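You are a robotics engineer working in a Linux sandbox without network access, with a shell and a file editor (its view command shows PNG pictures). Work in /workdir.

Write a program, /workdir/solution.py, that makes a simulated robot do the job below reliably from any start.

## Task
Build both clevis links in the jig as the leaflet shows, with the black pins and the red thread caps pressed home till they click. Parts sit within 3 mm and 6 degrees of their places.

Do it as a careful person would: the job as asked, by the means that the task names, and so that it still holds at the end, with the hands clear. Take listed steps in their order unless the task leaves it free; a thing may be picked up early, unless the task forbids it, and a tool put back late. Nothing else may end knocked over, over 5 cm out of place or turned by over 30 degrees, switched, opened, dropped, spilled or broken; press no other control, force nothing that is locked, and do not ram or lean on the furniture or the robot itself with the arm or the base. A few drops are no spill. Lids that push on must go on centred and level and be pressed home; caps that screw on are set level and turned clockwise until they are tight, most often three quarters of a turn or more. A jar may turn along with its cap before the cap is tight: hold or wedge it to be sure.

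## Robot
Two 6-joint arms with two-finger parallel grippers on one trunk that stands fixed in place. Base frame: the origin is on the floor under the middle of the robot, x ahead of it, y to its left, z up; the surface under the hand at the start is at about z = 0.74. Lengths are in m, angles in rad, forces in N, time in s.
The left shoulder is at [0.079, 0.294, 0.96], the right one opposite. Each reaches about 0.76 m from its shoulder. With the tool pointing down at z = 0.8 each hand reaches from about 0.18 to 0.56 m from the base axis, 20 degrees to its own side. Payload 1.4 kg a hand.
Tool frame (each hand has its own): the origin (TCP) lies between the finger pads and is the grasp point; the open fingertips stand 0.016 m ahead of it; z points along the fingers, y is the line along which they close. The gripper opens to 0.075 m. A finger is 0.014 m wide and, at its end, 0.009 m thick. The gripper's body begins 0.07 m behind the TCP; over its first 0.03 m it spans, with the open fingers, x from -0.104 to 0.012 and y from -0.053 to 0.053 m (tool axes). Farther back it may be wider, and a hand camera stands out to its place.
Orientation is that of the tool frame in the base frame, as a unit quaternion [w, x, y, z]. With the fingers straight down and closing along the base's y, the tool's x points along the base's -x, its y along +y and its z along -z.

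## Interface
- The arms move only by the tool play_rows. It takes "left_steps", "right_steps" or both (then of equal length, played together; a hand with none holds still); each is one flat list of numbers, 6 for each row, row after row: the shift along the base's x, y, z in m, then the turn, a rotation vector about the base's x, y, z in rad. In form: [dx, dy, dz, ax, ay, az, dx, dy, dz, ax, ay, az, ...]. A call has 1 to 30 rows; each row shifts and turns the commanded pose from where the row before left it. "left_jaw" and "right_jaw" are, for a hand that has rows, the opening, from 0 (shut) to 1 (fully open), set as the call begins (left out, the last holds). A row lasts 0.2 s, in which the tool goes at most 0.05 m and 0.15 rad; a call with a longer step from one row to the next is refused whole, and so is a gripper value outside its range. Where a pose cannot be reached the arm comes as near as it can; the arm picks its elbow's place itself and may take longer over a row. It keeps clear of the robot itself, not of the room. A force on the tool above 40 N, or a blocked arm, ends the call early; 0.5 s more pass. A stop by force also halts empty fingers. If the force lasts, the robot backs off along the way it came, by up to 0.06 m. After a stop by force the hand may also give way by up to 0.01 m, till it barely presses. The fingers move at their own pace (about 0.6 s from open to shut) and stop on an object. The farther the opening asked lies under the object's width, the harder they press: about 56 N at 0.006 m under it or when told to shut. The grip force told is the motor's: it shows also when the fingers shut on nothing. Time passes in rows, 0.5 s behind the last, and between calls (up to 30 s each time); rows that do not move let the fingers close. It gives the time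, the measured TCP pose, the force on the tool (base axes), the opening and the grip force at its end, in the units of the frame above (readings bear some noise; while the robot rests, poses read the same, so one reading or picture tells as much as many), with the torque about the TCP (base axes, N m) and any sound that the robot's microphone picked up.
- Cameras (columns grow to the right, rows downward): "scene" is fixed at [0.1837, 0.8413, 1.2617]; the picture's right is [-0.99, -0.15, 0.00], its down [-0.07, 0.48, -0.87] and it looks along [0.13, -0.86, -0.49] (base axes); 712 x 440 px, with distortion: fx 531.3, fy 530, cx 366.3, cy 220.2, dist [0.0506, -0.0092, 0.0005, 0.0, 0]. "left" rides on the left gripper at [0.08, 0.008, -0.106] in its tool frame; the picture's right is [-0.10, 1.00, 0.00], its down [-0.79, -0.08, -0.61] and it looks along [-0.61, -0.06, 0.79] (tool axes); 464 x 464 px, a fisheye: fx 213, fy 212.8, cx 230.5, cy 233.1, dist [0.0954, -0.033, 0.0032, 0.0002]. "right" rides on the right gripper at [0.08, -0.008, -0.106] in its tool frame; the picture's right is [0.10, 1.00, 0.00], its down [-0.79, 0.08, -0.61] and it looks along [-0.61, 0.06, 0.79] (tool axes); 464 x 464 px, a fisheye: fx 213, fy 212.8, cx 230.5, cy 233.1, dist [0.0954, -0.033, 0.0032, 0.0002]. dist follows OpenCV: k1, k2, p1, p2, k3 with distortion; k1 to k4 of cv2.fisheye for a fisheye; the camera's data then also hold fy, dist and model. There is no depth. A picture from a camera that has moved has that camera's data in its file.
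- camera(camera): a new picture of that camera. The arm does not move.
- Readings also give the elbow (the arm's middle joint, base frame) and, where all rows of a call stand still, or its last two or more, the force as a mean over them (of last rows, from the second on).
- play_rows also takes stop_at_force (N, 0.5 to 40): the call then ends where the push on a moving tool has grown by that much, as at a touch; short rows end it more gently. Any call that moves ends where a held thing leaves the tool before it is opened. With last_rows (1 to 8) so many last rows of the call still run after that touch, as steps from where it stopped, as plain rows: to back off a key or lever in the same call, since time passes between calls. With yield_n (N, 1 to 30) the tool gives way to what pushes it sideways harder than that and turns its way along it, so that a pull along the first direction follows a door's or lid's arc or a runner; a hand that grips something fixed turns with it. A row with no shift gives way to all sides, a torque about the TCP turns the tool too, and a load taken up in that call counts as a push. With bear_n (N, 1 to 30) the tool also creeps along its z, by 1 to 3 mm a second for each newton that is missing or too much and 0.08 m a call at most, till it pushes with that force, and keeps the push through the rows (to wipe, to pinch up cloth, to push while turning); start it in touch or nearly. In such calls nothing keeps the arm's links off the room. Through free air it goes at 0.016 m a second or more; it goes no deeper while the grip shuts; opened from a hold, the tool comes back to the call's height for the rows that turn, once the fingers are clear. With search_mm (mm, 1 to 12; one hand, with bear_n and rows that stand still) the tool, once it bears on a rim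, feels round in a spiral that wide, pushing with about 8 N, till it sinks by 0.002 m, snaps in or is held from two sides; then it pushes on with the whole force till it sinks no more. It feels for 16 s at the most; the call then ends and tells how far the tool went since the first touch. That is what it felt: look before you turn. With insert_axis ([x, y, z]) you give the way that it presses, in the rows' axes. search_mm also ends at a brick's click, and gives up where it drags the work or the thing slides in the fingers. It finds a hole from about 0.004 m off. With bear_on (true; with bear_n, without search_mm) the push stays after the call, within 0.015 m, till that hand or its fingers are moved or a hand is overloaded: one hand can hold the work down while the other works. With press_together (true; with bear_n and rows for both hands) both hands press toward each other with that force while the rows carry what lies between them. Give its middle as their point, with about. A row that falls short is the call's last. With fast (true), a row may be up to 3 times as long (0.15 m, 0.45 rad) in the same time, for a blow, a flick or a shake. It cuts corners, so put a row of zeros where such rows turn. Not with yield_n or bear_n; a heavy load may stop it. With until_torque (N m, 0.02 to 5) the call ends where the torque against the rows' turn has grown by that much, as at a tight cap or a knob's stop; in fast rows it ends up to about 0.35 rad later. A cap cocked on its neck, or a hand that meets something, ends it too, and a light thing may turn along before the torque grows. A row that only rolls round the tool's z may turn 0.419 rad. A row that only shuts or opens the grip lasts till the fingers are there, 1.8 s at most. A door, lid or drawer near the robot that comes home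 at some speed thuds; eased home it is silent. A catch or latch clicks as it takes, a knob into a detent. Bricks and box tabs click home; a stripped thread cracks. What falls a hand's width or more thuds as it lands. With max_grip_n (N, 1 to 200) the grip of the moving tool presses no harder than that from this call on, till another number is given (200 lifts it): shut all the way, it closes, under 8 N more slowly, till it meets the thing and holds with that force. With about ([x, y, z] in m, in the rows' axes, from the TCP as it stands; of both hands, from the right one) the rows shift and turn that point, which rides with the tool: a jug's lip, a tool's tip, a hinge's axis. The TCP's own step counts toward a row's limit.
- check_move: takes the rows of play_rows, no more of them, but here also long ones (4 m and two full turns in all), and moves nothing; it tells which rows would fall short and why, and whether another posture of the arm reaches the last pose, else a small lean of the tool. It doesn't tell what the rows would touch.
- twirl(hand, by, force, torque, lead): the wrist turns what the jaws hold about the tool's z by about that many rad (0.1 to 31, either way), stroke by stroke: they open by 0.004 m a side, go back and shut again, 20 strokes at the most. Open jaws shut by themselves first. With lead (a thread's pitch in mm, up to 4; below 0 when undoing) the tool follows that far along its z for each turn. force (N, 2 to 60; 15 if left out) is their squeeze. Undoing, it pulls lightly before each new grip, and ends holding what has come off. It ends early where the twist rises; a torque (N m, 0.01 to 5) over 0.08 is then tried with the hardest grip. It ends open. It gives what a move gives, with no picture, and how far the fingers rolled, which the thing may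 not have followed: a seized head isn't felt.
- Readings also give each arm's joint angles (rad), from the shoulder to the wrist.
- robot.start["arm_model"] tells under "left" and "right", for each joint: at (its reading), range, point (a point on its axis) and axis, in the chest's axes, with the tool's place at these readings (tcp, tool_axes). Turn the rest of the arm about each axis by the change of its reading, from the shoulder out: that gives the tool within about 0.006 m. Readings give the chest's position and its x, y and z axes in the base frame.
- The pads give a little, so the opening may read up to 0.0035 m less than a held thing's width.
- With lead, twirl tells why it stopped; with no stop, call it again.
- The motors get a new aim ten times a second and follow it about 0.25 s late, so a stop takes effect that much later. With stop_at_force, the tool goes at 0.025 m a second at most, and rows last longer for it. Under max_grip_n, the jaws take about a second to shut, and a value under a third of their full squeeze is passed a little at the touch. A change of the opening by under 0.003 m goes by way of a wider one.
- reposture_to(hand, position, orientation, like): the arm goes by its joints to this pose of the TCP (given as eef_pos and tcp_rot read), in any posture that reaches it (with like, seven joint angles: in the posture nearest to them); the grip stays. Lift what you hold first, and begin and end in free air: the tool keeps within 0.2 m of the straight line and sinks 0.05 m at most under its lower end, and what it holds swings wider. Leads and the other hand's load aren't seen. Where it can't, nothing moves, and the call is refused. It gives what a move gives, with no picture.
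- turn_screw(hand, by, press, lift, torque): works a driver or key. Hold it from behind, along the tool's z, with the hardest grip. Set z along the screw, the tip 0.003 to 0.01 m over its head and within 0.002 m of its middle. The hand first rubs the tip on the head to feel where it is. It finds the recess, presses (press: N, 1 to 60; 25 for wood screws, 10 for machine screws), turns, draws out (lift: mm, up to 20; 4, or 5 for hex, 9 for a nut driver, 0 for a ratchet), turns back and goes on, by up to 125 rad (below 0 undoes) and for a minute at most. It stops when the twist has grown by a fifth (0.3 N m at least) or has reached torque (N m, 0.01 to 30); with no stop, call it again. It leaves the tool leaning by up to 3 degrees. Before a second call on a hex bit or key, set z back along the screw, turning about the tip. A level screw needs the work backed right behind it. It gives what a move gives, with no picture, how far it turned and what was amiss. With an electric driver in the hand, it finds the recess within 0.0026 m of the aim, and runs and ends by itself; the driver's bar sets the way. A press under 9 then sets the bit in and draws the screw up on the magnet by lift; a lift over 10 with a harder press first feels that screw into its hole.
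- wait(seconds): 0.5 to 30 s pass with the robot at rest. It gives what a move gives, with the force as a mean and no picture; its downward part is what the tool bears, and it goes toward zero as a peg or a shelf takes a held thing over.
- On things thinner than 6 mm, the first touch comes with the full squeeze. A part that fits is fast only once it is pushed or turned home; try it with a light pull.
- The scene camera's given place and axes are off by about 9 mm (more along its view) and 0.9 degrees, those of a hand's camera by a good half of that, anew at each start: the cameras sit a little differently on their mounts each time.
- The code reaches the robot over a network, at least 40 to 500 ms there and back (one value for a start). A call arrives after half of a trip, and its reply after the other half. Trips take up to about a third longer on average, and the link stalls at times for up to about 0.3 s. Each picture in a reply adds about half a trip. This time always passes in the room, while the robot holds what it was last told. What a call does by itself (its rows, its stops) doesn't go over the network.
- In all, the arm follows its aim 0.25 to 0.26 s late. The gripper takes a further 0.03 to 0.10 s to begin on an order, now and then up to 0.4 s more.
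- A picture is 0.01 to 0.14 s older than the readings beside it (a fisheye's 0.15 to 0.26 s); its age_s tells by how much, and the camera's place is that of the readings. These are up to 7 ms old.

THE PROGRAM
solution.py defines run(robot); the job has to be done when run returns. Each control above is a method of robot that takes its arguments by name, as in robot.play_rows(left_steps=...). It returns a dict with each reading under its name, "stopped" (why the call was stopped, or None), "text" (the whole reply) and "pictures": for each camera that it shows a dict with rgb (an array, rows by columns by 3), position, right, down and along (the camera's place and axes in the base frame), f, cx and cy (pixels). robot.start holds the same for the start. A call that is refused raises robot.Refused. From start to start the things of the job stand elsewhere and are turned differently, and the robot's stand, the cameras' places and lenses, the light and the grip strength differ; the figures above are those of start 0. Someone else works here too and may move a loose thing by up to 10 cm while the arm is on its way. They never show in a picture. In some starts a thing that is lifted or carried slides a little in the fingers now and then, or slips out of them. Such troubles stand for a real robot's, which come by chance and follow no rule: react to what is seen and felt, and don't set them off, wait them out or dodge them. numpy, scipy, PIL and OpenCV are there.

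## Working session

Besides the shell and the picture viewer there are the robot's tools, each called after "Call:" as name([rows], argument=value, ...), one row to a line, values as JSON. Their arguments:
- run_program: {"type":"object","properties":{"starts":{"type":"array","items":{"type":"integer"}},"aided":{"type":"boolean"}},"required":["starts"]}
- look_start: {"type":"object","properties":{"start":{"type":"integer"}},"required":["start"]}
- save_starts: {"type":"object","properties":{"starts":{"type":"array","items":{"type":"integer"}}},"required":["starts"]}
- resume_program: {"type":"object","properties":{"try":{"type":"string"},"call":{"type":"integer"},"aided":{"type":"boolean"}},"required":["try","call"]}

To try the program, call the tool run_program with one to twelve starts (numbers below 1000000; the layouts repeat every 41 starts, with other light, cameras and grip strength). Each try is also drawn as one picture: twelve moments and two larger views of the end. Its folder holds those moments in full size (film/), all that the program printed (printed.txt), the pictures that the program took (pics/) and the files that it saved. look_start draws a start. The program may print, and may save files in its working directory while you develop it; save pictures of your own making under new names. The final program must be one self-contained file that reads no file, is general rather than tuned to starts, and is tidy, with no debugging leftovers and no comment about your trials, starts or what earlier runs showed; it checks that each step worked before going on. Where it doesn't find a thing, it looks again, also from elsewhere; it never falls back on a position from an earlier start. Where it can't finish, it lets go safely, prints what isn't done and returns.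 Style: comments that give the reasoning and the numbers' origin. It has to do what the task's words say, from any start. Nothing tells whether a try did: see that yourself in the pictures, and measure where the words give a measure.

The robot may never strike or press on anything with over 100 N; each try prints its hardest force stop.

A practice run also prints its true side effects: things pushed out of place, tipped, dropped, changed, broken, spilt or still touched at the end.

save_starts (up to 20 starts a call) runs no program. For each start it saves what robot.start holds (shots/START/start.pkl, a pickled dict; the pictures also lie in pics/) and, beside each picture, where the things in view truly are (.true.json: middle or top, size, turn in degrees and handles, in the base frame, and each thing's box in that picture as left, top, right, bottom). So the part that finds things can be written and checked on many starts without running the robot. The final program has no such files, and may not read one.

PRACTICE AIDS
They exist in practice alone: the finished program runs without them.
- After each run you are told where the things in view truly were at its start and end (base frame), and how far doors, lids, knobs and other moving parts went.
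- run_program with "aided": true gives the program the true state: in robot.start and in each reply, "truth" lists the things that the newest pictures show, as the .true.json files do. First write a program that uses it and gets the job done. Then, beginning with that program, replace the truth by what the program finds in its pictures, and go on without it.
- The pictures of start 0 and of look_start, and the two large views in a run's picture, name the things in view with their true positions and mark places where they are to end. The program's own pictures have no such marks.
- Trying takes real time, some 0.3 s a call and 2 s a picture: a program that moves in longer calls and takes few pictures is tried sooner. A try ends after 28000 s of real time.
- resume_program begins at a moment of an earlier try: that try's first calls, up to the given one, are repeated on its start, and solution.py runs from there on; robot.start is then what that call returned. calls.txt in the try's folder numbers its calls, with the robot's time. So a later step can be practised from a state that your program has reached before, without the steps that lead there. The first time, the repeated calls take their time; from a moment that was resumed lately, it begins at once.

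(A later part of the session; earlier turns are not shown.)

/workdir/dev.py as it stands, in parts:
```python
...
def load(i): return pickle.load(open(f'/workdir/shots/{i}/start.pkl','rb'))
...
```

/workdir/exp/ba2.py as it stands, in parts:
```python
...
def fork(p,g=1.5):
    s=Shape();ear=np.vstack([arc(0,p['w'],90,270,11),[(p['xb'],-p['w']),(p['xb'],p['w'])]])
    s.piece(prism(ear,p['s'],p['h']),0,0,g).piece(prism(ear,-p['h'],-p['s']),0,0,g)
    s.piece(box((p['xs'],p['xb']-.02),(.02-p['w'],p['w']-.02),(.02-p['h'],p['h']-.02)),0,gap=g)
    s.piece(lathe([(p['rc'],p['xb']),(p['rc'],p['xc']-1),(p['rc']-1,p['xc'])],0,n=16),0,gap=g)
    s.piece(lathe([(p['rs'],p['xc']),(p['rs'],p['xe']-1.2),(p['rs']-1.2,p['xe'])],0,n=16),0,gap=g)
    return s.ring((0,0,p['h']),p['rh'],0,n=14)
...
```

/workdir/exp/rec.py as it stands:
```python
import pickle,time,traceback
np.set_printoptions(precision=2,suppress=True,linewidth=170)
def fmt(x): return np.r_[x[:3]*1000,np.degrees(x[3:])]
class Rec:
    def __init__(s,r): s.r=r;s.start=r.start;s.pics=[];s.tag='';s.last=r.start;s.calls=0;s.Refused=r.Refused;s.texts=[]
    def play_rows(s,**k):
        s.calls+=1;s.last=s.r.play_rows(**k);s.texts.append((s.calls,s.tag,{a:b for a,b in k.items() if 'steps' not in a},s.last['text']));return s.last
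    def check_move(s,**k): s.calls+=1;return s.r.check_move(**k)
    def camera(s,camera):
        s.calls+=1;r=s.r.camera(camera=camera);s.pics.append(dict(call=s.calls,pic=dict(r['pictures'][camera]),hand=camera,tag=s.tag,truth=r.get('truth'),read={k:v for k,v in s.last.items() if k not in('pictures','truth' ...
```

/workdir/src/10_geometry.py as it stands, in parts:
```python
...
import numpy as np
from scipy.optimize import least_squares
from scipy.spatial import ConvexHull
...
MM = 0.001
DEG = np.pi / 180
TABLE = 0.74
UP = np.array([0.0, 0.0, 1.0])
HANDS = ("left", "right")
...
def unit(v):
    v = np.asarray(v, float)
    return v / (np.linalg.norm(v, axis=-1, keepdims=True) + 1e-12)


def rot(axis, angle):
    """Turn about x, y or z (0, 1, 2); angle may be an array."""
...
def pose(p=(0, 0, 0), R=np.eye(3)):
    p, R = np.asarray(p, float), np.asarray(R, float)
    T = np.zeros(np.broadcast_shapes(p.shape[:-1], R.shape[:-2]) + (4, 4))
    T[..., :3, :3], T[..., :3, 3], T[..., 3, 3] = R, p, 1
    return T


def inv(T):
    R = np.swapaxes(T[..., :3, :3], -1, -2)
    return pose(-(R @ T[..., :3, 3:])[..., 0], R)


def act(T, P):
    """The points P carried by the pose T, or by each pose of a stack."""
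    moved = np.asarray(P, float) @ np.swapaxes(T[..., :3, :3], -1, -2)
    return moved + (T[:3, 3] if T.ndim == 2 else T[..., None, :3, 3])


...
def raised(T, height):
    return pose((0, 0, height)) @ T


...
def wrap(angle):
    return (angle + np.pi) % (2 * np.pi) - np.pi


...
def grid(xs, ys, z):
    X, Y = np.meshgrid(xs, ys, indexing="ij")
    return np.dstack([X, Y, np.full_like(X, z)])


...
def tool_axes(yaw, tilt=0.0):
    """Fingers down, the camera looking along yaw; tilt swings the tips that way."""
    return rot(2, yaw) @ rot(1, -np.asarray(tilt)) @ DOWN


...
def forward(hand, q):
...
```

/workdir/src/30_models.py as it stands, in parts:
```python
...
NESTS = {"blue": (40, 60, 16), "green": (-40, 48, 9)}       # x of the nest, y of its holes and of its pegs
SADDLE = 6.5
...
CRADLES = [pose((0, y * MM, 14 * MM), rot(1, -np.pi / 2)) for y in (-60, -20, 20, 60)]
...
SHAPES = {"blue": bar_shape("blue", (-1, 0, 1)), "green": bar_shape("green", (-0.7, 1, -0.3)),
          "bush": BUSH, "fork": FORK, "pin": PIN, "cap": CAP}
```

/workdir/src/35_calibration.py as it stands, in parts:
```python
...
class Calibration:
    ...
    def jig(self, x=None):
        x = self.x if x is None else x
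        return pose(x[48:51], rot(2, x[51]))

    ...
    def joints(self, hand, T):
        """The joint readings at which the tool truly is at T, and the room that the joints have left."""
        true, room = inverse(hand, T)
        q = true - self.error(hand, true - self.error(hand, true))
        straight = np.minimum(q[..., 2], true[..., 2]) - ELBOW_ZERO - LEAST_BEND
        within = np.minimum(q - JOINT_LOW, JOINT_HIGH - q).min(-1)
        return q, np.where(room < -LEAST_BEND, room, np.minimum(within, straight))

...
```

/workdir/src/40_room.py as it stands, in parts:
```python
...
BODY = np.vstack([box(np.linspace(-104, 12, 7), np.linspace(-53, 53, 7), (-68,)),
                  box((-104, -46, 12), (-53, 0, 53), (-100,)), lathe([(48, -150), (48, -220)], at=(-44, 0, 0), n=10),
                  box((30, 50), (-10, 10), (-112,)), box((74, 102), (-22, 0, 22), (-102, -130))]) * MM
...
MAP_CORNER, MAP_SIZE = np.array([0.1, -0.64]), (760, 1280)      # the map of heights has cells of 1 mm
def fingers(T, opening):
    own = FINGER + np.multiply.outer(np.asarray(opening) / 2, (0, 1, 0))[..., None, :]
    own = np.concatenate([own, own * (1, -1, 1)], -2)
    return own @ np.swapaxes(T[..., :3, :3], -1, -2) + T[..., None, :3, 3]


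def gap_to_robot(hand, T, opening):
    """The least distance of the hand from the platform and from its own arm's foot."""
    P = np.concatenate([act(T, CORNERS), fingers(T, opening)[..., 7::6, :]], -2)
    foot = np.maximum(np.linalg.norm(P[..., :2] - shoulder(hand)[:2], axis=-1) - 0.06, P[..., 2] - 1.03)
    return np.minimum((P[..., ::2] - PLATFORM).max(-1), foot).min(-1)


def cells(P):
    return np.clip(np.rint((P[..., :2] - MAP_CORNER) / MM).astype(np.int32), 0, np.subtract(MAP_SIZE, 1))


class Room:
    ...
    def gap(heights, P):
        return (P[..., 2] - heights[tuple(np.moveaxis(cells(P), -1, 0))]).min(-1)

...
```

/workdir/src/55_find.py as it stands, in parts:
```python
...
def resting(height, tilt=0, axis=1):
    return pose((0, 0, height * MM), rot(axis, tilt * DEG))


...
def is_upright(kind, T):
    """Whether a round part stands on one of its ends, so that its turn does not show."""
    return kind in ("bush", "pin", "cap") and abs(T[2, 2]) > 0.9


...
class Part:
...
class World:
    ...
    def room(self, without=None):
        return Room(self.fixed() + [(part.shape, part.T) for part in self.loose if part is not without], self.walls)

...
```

```bash
cd /workdir; cat > src/60_plan.py <<'E'


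# ---------------------------------------------------------------- choosing grips

def skin(shape):
    """Points all over a shape, about 2 mm apart or closer."""
    points = []
    for corners in shape.corners:
        for a, b, c in corners[ConvexHull(corners).simplices]:
            a, b, c = sorted((a, b, c), key=lambda p: np.linalg.norm(p - (a + b + c) / 3))
            n = int(np.linalg.norm(c - a) / 0.002) + 2
            for u in np.linspace(0, 1, n):
                points.extend(np.linspace(a + u * (c - a), b + u * (c - b), int(np.linalg.norm(b - a) * (1 - u) / 0.002) + 2))
    points = np.array(points)
    return points[np.unique(np.rint(points / 0.001), axis=0, return_index=True)[1]]


class Grips:
    """Tool poses G in a part's frame, with the part's width between the pads and how little they are liked."""

    def __init__(self, entries):
        self.G, self.width, self.cost = (np.array(column) for column in zip(*entries))


def grip(point, yaw, roll, tilt, pad, width, cost):
    """The part's point lies at pad = (x, z) in the tool frame; sizes in mm, angles in degrees."""
    R = rot(2, yaw * DEG) @ rot(0, roll * DEG) @ tool_axes(0, tilt * DEG)
    return pose((point - R @ (pad[0], 0, pad[1])) * MM, R), width * MM, cost


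def near_tip(tilt, depth):
    """A spot on the pad that lies about `depth` above its lowest corner when it is tilted so."""
    angle = tilt * DEG
    corner = np.array([6 if tilt > 0 else -5, 16]) if abs(tilt) > 30 else np.array([0.5 + tilt / 30 * 5.5, 16])
    lowest = max(x * np.sin(angle) + 16 * np.cos(angle) for x in (6, -5))
    up = -np.array([np.sin(angle), np.cos(angle)])
    return corner + up * (depth - lowest - corner @ up)


def list_grips(kind):
    tilts = (-25, -15, 0, 10, 20, 30, 38, 45, 50)
    if kind in NESTS:
        eye = NESTS[kind][1]
        for tilt, roll in product(tilts, (0, -7, 7, -13, 13)):
            # Leaning sideways, the pads hold a flat bar by its edges only.
            for x in (0, -eye / 2, eye / 2):
                yield grip((x, 0, 0), 0, roll, tilt, near_tip(tilt, 2.8 - abs(roll) / 6), 17.4, 0.3 * (x != 0) + abs(roll) / 8)
            for yaw, end, shift in product((-35, -25, 25, 35), (1, -1), (0, 3)):
                yield grip((end * eye, 0, 0), yaw, roll, tilt, near_tip(tilt, 2.8 - abs(roll) / 5) + (shift, 0), 25,
                           1 + abs(roll) / 8 + shift / 10)
    elif kind == "fork":
        for tilt, yaw in product(tilts, (0, 180)):
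            yield grip((21, 0, 2), yaw, 0, tilt, near_tip(tilt, 7), 24.6, 0)
            yield grip((21, 0, 0), yaw, 90, tilt, near_tip(tilt, 5), 23.8, 0)
            for roll, x in product(range(-80, 91, 10), (45, 49, 54)):
                yield grip((x, 0, 0), yaw, roll, tilt, near_tip(tilt, 4.5), 11.4, 0.8 + (x - 45) / 40)
    else:
        for tilt in (0, 10, 20, 30, 38, 44, 50, 55, 60, 68, 78, 90, 105, 120, 135, 150, 165, 180):
            for tilt in {tilt, -tilt if 0 < tilt < 180 else tilt}:
                upright = np.clip(tilt, -45, 45)
                if kind == "bush":
                    yield grip((0, 0, 4.3), 0, 0, tilt, near_tip(upright, 4.2) if abs(tilt) < 60 else (0, 12), 19.6, 0)
                    yield grip((0, 0, -2.5), 0, 0, tilt, near_tip(np.clip(wrap((tilt + 180) * DEG) / DEG, -45, 45), 3), 14.4, 1)
                elif kind == "pin":
                    yield grip((0, 0, 15.5), 0, 0, tilt, near_tip(upright, 5), 18, 0)
                    yield grip((0, 0, 14.5), 0, 0, tilt, (0, 11.5), 18, 0.2)
                else:
                    for z, pad in product((0, 4, 7), ((-1, 11.5), (0, 13))):
                        yield grip((0, 0, z), 0, 0, tilt, pad, 16.3, z / 40 + (pad[1] - 11.5) / 5)
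        if kind == "cap":
            for roll, tilt in product((90, -90), (0, 20, 40)):
                yield grip((0, 0, 0), 0, roll, tilt, near_tip(tilt, 4.5), 22, 0.5)


def usable_grips(kind):
    """Those grips in which the pads meet the part only where they are meant to."""
    points, kept = skin(SHAPES[kind]), []
    for G, width, cost in list_grips(kind):
        x, y, z = act(inv(G), points).T / MM
        between = (z < 16.5) & (x < 6.8) & (x > -5.8 - (16 - z) * 1.07)
        leaning = abs(G[2, 1]) * 9 if kind in NESTS else 0
        if between.any() and np.abs(y[between]).max() < width / MM / 2 + 0.4 + leaning / 2:
            kept.append((G, width, cost))
    return Grips(kept)


GRIPS = {kind: usable_grips(kind) for kind in SHAPES}
# The turns that leave a part looking the same.
TURNS = {kind: pose(R=rot(0 if kind == "fork" else 2, np.arange(0, 360, 10 if kind in ("bush", "pin", "cap") else 180) * DEG))
         for kind in SHAPES}
HOVER = pose((0, 0, -0.035))        # from here the camera sees a part whole, ahead of the fingertips
SPARE = 0.008                       # the jaws open this much wider than the part


def pose_costs(calibration, room, hand, T, opening):
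    """What speaks against each of these tool poses: infinite where it cannot be had."""
    q, slack = calibration.joints(hand, T)
    slack = np.minimum(slack, 2.75 - q[:, 2])       # folded more, the hand meets its own arm
    cost = np.where(slack > 0.03, 3 * np.maximum(0.3 - slack, 0), np.inf)
    ok = np.isfinite(cost)
    T, q, opening = T[ok], q[ok], opening[ok]
    tips, body = fingers(T, opening), act(T, BODY)
    # The robot's own check goes by its readings; the real hand has to clear the platform too.
    to_robot = np.minimum(gap_to_robot(hand, forward(hand, q), opening), gap_to_robot(hand, T, opening) + 4 * MM) / MM
    tight, near, wide = (room.gap(*pair) / MM for pair in ((room.tight, tips), (room.near, tips), (room.wide, body)))
    to_walls = np.minimum(room.gap(room.walls, body), room.gap(room.walls, tips)) / MM
    cost[ok] += np.where((to_robot > 1) & (tight > 0.3) & (wide > 2), 0, np.inf) + (
        np.clip(1 - to_robot / 10, 0, 1) + np.clip(-near / 4, 0, 0.8) + 0.5 * np.clip(1 - wide / 12, 0, 1)
        + np.clip(-to_walls / 3, 0, 30))
    return cost


def grip_costs(calibration, room, hand, kind, way, grips, picking):
    """For each grip: the least cost of holding a part along these poses, to be picked up or let go at the
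    last one, and the turn of the part that gives it."""
    held = TURNS[kind] @ grips.G[:, None]
    T = way[-1] @ held
    lean, roll = np.arccos(np.clip(-T[..., 2, 2], -1, 1)) / DEG, np.arcsin(np.abs(T[..., 2, 1]).clip(0, 1)) / DEG
    base = np.where(lean < 63, 0.02 * np.maximum(lean - 8, 0) + 0.02 * roll, np.inf)
    worst, shut = np.zeros(base.shape), grips.width[:, None] + 0 * base
    poses = [(T, shut + SPARE), (T, shut), (raised(T, 0.02), shut + SPARE * (not picking))]
    for P, opening in poses + ([(T @ HOVER, shut + SPARE)] if picking else [(W @ held, shut) for W in way[:-1]]):
        ok = np.isfinite(base + worst)
        if ok.any():
            worst[ok] = np.maximum(worst[ok], pose_costs(calibration, room, hand, P[ok], opening[ok]))
    return (base + worst).min(1), (base + worst).argmin(1)


def levelled(kind, T):
    """A round part's frame, spun so that its y is level: the listed grips then include level ones."""
    if kind not in ("bush", "pin", "cap"):
        return T
    y = unit(np.cross(UP, T[:3, 2])) if not is_upright(kind, T) else unit(np.cross(T[:3, 2], (1, 0, 0)))
    return pose(T[:3, 3], np.c_[np.cross(y, T[:3, 2]), y, T[:3, 2]])


# Heights over the plate (mm) of the seated parts' origins, and where a cap's middle lies on its fork.
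BAR_HEIGHT, FORK_HEIGHT = SADDLE + 4.5, 11.9
BUSH_HEIGHT, PIN_HEIGHT, CAP_ALONG = SADDLE + 9 - 3.1, 2 * FORK_HEIGHT - 8.2, 48.5
# From the first look down to where it is let go: shifts (mm) of a part from its seat, in its own frame.
APPROACH = {"blue": [(0, 0, 16), (0, 0, 1)], "green": [(0, 0, 16), (0, 0, 1)], "bush": [(0, 0, 16), (0, 0, 4)],
            "fork": [(29, 0, 9), (29, 0, 0), (0, 0, 0)], "pin": [(0, 0, 37), (0, 0, 1)], "cap": [(0, 0, 28), (0, 0, 0)]}


def seat_pose(kind, nest, end):
    """Where a part belongs, in the jig's frame; end is +1 or -1 for the two ends of a nest."""
    x, hole, _ = NESTS[nest]
    outward = rot(2, (end or 1) * np.pi / 2)
    if kind == "cap":
        return pose(np.multiply((x, end * (hole + CAP_ALONG), FORK_HEIGHT), MM), outward @ rot(1, np.pi / 2))
    height = {"bush": BUSH_HEIGHT, "fork": FORK_HEIGHT, "pin": PIN_HEIGHT}.get(kind, BAR_HEIGHT)
    return pose(np.multiply((x, end * hole, height), MM), outward)


class Place:
    """Somewhere to bring a part: its poses on the way in. seat is (kind, nest, end), or None for a put-down."""

    def __init__(self, way, seat=None, cost=0.0):
        self.way, self.seat, self.cost = way, seat, cost


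def seat_place(world, seat):
    T = world.calibration.jig() @ seat_pose(*seat)
    return Place([T @ pose(np.multiply(shift, MM)) for shift in APPROACH[seat[0]]], seat)


def stopovers(world, room, kind):
    """Free spots where a part could be put down, in each way it can rest, to be gripped afresh."""
    on_table = cv2.resize(np.uint8(world.table > 0.15), None, fx=5, fy=5, interpolation=cv2.INTER_NEAREST)
    corner = np.rint((np.array([axis[0] for axis in TABLE_AXES]) - MAP_CORNER) / MM)
    on_table = cv2.warpAffine(on_table, np.array([[1, 0, corner[1]], [0, 1, corner[0]]]), MAP_SIZE[::-1])
    free = on_table & (room.tight < TABLE + MM) & (room.walls == 0)
    elbow_room = cv2.distanceTransform(np.uint8(free), cv2.DIST_L2, 3) * MM
    spots, places = grid(np.arange(0.24, 0.6, 0.01), np.arange(-0.36, 0.37, 0.01), TABLE).reshape(-1, 3), []
    for rest, dislike in PUT_DOWN[kind]:
        for yaw in [0] if is_upright(kind, rest) else np.arange(0, 180 if kind in NESTS else 360, 30) * DEG:
            core = Part(kind, pose(R=rot(2, yaw)) @ rest).core()
            space = elbow_room[tuple(np.moveaxis(cells(spots[:, None] + core), -1, 0))].min(1)
            for wish in ((0.42, 0), (0.38, 0.22), (0.38, -0.22), (0.5, 0.05)):
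                merit = np.minimum(space, 0.045) * 5 - np.linalg.norm(spots[:, :2] - wish, axis=1) - 9 * (space < 0.028)
                T = pose(spots[merit.argmax()], rot(2, yaw)) @ rest
                if merit.max() > -1 and not any(np.abs(T - place.way[-1]).max() < 0.03 for place in places):
                    places.append(Place([raised(T, 0.015), T], cost=dislike))
    if kind == "cap" and world.rack is not None:
        for cradle, turn in product(CRADLES, (0, np.pi)):
            T = world.rack @ cradle @ pose(R=rot(0, turn))
            if room.tight[tuple(cells(T[:3, 3]))] < T[2, 3]:
                places.append(Place([raised(T, 0.015), levelled(kind, T)], cost=2.5))
    return places


# How a part may be put down, and the cost of that: round things may roll off, a standing pin may topple.
PUT_DOWN = {"blue": [(resting(4.5), 2)], "green": [(resting(4.5), 2)], "fork": [(resting(11.9), 2)],
            "bush": [(resting(5.5), 2), (resting(9.6, 85), 5)], "pin": [(resting(21.5), 4), (resting(7.6, 82), 4)],
            "cap": [(resting(11), 4), (resting(11, 180), 4), (resting(8.2, 90), 5)]}


class Planner:
    """Finds the hand and grip that bring a part to its seat, if need be by way of one or two put-downs."""

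    def __init__(self, world, kind, avoid=()):
        self.world, self.kind, self.grips, self.room = world, kind, GRIPS[kind], world.room()
        self.avoid = avoid

    def costs(self, way, picking, room=None):
        """Costs and turns, each by hand and grip."""
        both = [grip_costs(self.world.calibration, room or self.room, hand, self.kind, way, self.grips, picking)
                for hand in HANDS]
        return np.array([cost for cost, _ in both]), np.array([turn for _, turn in both])

    def onward(self, places, goal_costs, room):
        """For each stopover, the cost of getting from there to the goal."""
        take = np.array([self.costs(place.way[-1:], True, room)[0] for place in places]) + self.grips.cost
        put = np.array([self.costs(place.way, False, room)[0] for place in places])
        direct = (take + goal_costs).min((1, 2)) + [place.cost for place in places]
        twice = (take + (put + direct[:, None, None]).min(0)).min((1, 2)) + [place.cost for place in places]
        return np.minimum(direct, twice), put

    def choose(self, parts, seats, active):
        """The next move: (part, hand, grip pose in the room, width, place), or None if there is none."""
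        for part in parts:
            part.T = levelled(self.kind, part.T)
        goals = [seat_place(self.world, seat) for seat in seats]
        rooms = [self.world.room(part) for part in parts]
        takes = [self.costs([part.T], True, room) for part, room in zip(parts, rooms)]
        extra = self.grips.cost + np.array([[0.3 * (hand != active)] for hand in HANDS])
        takes = [(cost + extra + self.dislike(part, turn), turn) for part, (cost, turn) in zip(parts, takes)]
        puts = [self.costs(goal.way, False)[0] for goal in goals]
        table = np.array([[(take + put).min() for put in puts] for take, _ in takes])
        worth = np.minimum(table, 9) + [[min(take.min(), 30) / 10 + 2 * part.failures] for part, (take, _) in zip(parts, takes)]
        for i, k in sorted(zip(*linear_sum_assignment(worth)), key=lambda pair: worth[pair]):
            (take, turn), total, place = takes[i], takes[i][0] + puts[k], goals[k]
            if total.min() > 4 and np.isfinite(take.min()):
                places = stopovers(self.world, rooms[i], self.kind)
                for stop, rest, put in zip(places, *self.onward(places, puts[k], rooms[i])):
                    if (take + put + rest).min() < total.min():
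                        total, place = take + put + rest, stop
            h, j = np.unravel_index(total.argmin(), total.shape)
            if np.isfinite(total[h, j]):
                return Move(parts[i], HANDS[h], TURNS[self.kind][turn[h, j]] @ self.grips.G[j], self.grips.width[j],
                            place, goals[k], total[h, j])

    def dislike(self, part, turn):
        """Grips like those that have failed on a part count against themselves."""
        cost = np.zeros(turn.shape)
        for hand, T in self.avoid:
            tools = part.T @ TURNS[self.kind][turn[HANDS.index(hand)]] @ self.grips.G
            cost[HANDS.index(hand)] += 1.5 * (np.abs(tools - T)[:, :3] * (1, 1, 1, 10)).max((1, 2)).__lt__(0.2)
        return cost


class Move:
    """G is the tool's pose in the part's frame; place is where it goes now, goal its seat."""

    def __init__(self, part, hand, G, width, place, goal, cost):
        self.part, self.hand, self.G, self.width, self.place, self.goal, self.cost = part, hand, G, width, place, goal, cost
E
sed -i 's/from scipy.optimize import least_squares/from scipy.optimize import linear_sum_assignment/' src/10_geometry.py
cat > exp/t22.py <<'E'
import time;t0=time.time()
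exec(open('/workdir/dev.py').read());print('load',time.time()-t0,{k:len(g.G) for k,g in GRIPS.items()})
def ypr(T):
    R=T[:3,:3];y=R[:,1];yaw=np.arctan2(-y[0],y[1]);M=rot(2,-yaw)@R;roll=np.arctan2(M[2,1],M[1,1]);M=rot(0,-roll)@M
    return '%d/%d/%d'%tuple(np.round(np.degrees([yaw,roll,np.arctan2(M[0,2],-M[2,2])])))
def dry(W,verbose=3):
    active='left';out=[];tot=0
    for kind in ('blue','green','bush','fork','pin','cap'):
        seats=[(kind,kind,0)] if kind in NESTS else [(kind,n,e) for n in NESTS for e in(1,-1)]
        for it in range(12):
            parts=[p for p in W.loose if p.kind==kind]
            if not seats or not parts: break
            m=Planner(W,kind).choose(parts,seats,active)
            if m is None: out.append(f'{kind} FAIL {[p.T[:3,3].round(2).tolist() for p in parts]} {seats}');break
            active=m.hand;g=Grips([(m.G,m.width,0)]);c,t=grip_costs(W.calibration,W.room(m.part),m.hand,kind,m.place.way,g,False);T=m.place.way[-1]@TURNS[kind][t[0]]@m.G;tot+=1
            if m.cost>verbose: out.append(f'{kind}{m.goal.seat[1][0]}{m.goal.seat[2]:+d} {m.hand[0]} {m.cost:.1f} w{m.width*1e3:.0f} {m.part.T[0,3]:.2f},{m.part.T[1,3]:.2f} {ypr(m.part.T@m.G)}>{ypr(T)}'+('' if m.place.seat else ' via %.2f,%.2f,%.3f'%tuple(m.place.way[-1][:3,3])))
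            if m.place.seat: W.loose.remove(m.part);m.part.T=seat_pose(*m.place.seat);W.seated[m.place.seat]=m.part;seats.remove(m.place.seat)
            else: m.part.T=m.place.way[-1]
    return tot,out
if __name__=='__main__':
  WW=pickle.load(open('/workdir/exp/worlds.pkl','rb'))
  for st in map(int,sys.argv[1:]):
    W=WW[st];t0=time.time();n,out=dry(W);print(st,'jig',W.calibration.x[48:50],n,'moves %.0fs'%(time.time()-t0));print(*['    '+o for o in out],sep='\n')
E
export OMP_NUM_THREADS=1; (python3 exp/t22.py 3 4 7 8 11 12 > v/o1.txt 2>&1 &  python3 exp/t22.py 14 16 19 20 27 28 > v/o2.txt 2>&1; wait); cat v/o1.txt v/o2.txt
```

```text
/workdir/src/60_plan.py:120: RuntimeWarning: invalid value encountered in multiply
  worst, shut = np.zeros(base.shape), grips.width[:, None] + 0 * base
load 2.0354344844818115 {'blue': 527, 'green': 518, 'bush': 47, 'fork': 666, 'pin': 68, 'cap': 210}
3 jig [0.39 0.05] 17 moves 8s
    fork FAIL [[0.41, 0.28, 0.75]] [('fork', 'green', 1)]
4 jig [0.39 0.05] 19 moves 21s
    capb+1 l 3.7 w16 0.50,-0.12 12/0/46>-90/0/46
    capg+1 r 6.7 w16 0.52,-0.20 11/0/0>-60/0/0 via 0.42,-0.14,0.748
7 jig [ 0.36 -0.01] 19 moves 36s
    fork FAIL [[0.42, 0.28, 0.74]] [('fork', 'blue', -1)]
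    capb+1 r 6.1 w16 0.49,-0.27 -1/0/0>-90/0/0 via 0.38,-0.22,0.748
    capb+1 r 6.1 w16 0.49,-0.23 0/0/0>-90/0/0 via 0.38,-0.22,0.748
8 jig [0.29 0.09] 18 moves 14s

11 jig [0.23 0.05] 16 moves 37s
    greeng+0 r 5.5 w25 0.48,0.10 108/7/50>116/7/50
    fork FAIL [[0.2, 0.27, 0.75]] [('fork', 'green', -1)]
    cap FAIL [[0.39, -0.21, 0.75]] [('cap', 'green', 1)]
12 jig [ 0.3  -0.05] 19 moves 39s
    green FAIL [[0.44, 0.07, 0.74]] [('green', 'green', 0)]
    fork FAIL [[0.42, 0.17, 0.74]] [('fork', 'blue', -1)]
    ping-1 r 5.6 w18 0.51,-0.35 4/-10/-1>60/0/8 via 0.42,0.00,0.748
    capb+1 r 5.8 w16 0.41,-0.31 0/0/0>-90/0/0 via 0.34,-0.25,0.748
    capg+1 r 5.8 w16 0.41,-0.27 -1/0/0>-90/0/0 via 0.34,-0.25,0.748
/workdir/src/60_plan.py:120: RuntimeWarning: invalid value encountered in multiply
  worst, shut = np.zeros(base.shape), grips.width[:, None] + 0 * base
load 1.99202561378479 {'blue': 527, 'green': 518, 'bush': 47, 'fork': 666, 'pin': 68, 'cap': 210}
14 jig [0.24 0.05] 14 moves 13s
    greeng+0 l 4.4 w25 0.46,0.06 -125/1/46>-115/0/45
    fork FAIL [[0.36, 0.29, 0.74], [0.19, 0.31, 0.75]] [('fork', 'green', 1), ('fork', 'green', -1)]
    cap FAIL [[0.38, -0.17, 0.75], [0.38, -0.21, 0.75]] [('cap', 'blue', 1), ('cap', 'blue', -1)]
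16 jig [ 0.35 -0.  ] 17 moves 21s
    green FAIL [[0.56, 0.32, 0.74]] [('green', 'green', 0)]
    capb+1 l 3.1 w16 0.52,-0.14 -5/0/46>-90/0/46
    capg+1 r 6.3 w16 0.50,-0.26 -3/0/0>-90/0/0 via 0.38,-0.22,0.748
19 jig [ 0.39 -0.  ] 20 moves 44s
    capb+1 r 6.6 w16 0.53,-0.28 -25/0/0>-60/10/0 via 0.52,0.00,0.748
    capb+1 r 6.8 w16 0.54,-0.24 -26/0/22>60/0/22 via 0.52,0.00,0.748
20 jig [0.39 0.05] 18 moves 14s
    greeng+0 l 3.5 w25 0.63,0.01 -65/6/38>-66/7/38
    capb+1 l 3.1 w16 0.55,-0.11 -8/0/46>-91/0/46
    capg+1 l 3.2 w16 0.54,-0.15 -8/0/52>-91/0/52
27 jig [0.25 0.1 ] 19 moves 28s
    forkb-1 l 3.6 w11 0.20,0.29 101/20/30>-89/20/30
    capg+1 r 8.0 w16 0.40,-0.09 -2/0/0>-90/0/0 via 0.32,-0.22,0.748
28 jig [0.35 0.15] 18 moves 10s
```

```bash
cd /workdir && cat build.sh && wc -l src/*.py exp/*.py dev.py
```

```text
#!/bin/bash
# build.sh exp/eN.py : src + recorder + experiment
cd /workdir; cat src/[1-8]*.py exp/rec.py "$@" > solution.py; python3 -m py_compile solution.py
   153 src/10_geometry.py
   275 src/20_vision.py
    97 src/30_models.py
    85 src/35_calibration.py
    59 src/40_room.py
   138 src/45_arm.py
   118 src/50_scene.py
   251 src/55_find.py
   256 src/60_plan.py
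    48 exp/ba.py
    76 exp/ba2.py
    30 exp/bafin.py
    45 exp/bajig.py
    25 exp/barack.py
    35 exp/base0.py
    36 exp/base1.py
    52 exp/cam.py
    24 exp/e1.py
    73 exp/e2.py
    23 exp/e3.py
    48 exp/e4.py
    52 exp/e5.py
    36 exp/e6.py
    19 exp/e7.py
    18 exp/e8.py
    16 exp/fake.py
    26 exp/kin.py
    10 exp/rec.py
    85 exp/shape.py
    13 exp/t1.py
    18 exp/t10.py
    10 exp/t11.py
    21 exp/t12.py
    15 exp/t13.py
    15 exp/t14.py
    20 exp/t15.py
    12 exp/t16.py
    26 exp/t17.py
    17 exp/t18.py
    16 exp/t19.py
    20 exp/t2.py
    12 exp/t20.py
    14 exp/t21.py
    23 exp/t22.py
     9 exp/t3.py
    39 exp/t4.py
     8 exp/t5.py
    12 exp/t6.py
     9 exp/t7.py
    16 exp/t8.py
    13 exp/t9.py
    62 dev.py
  2629 total
```

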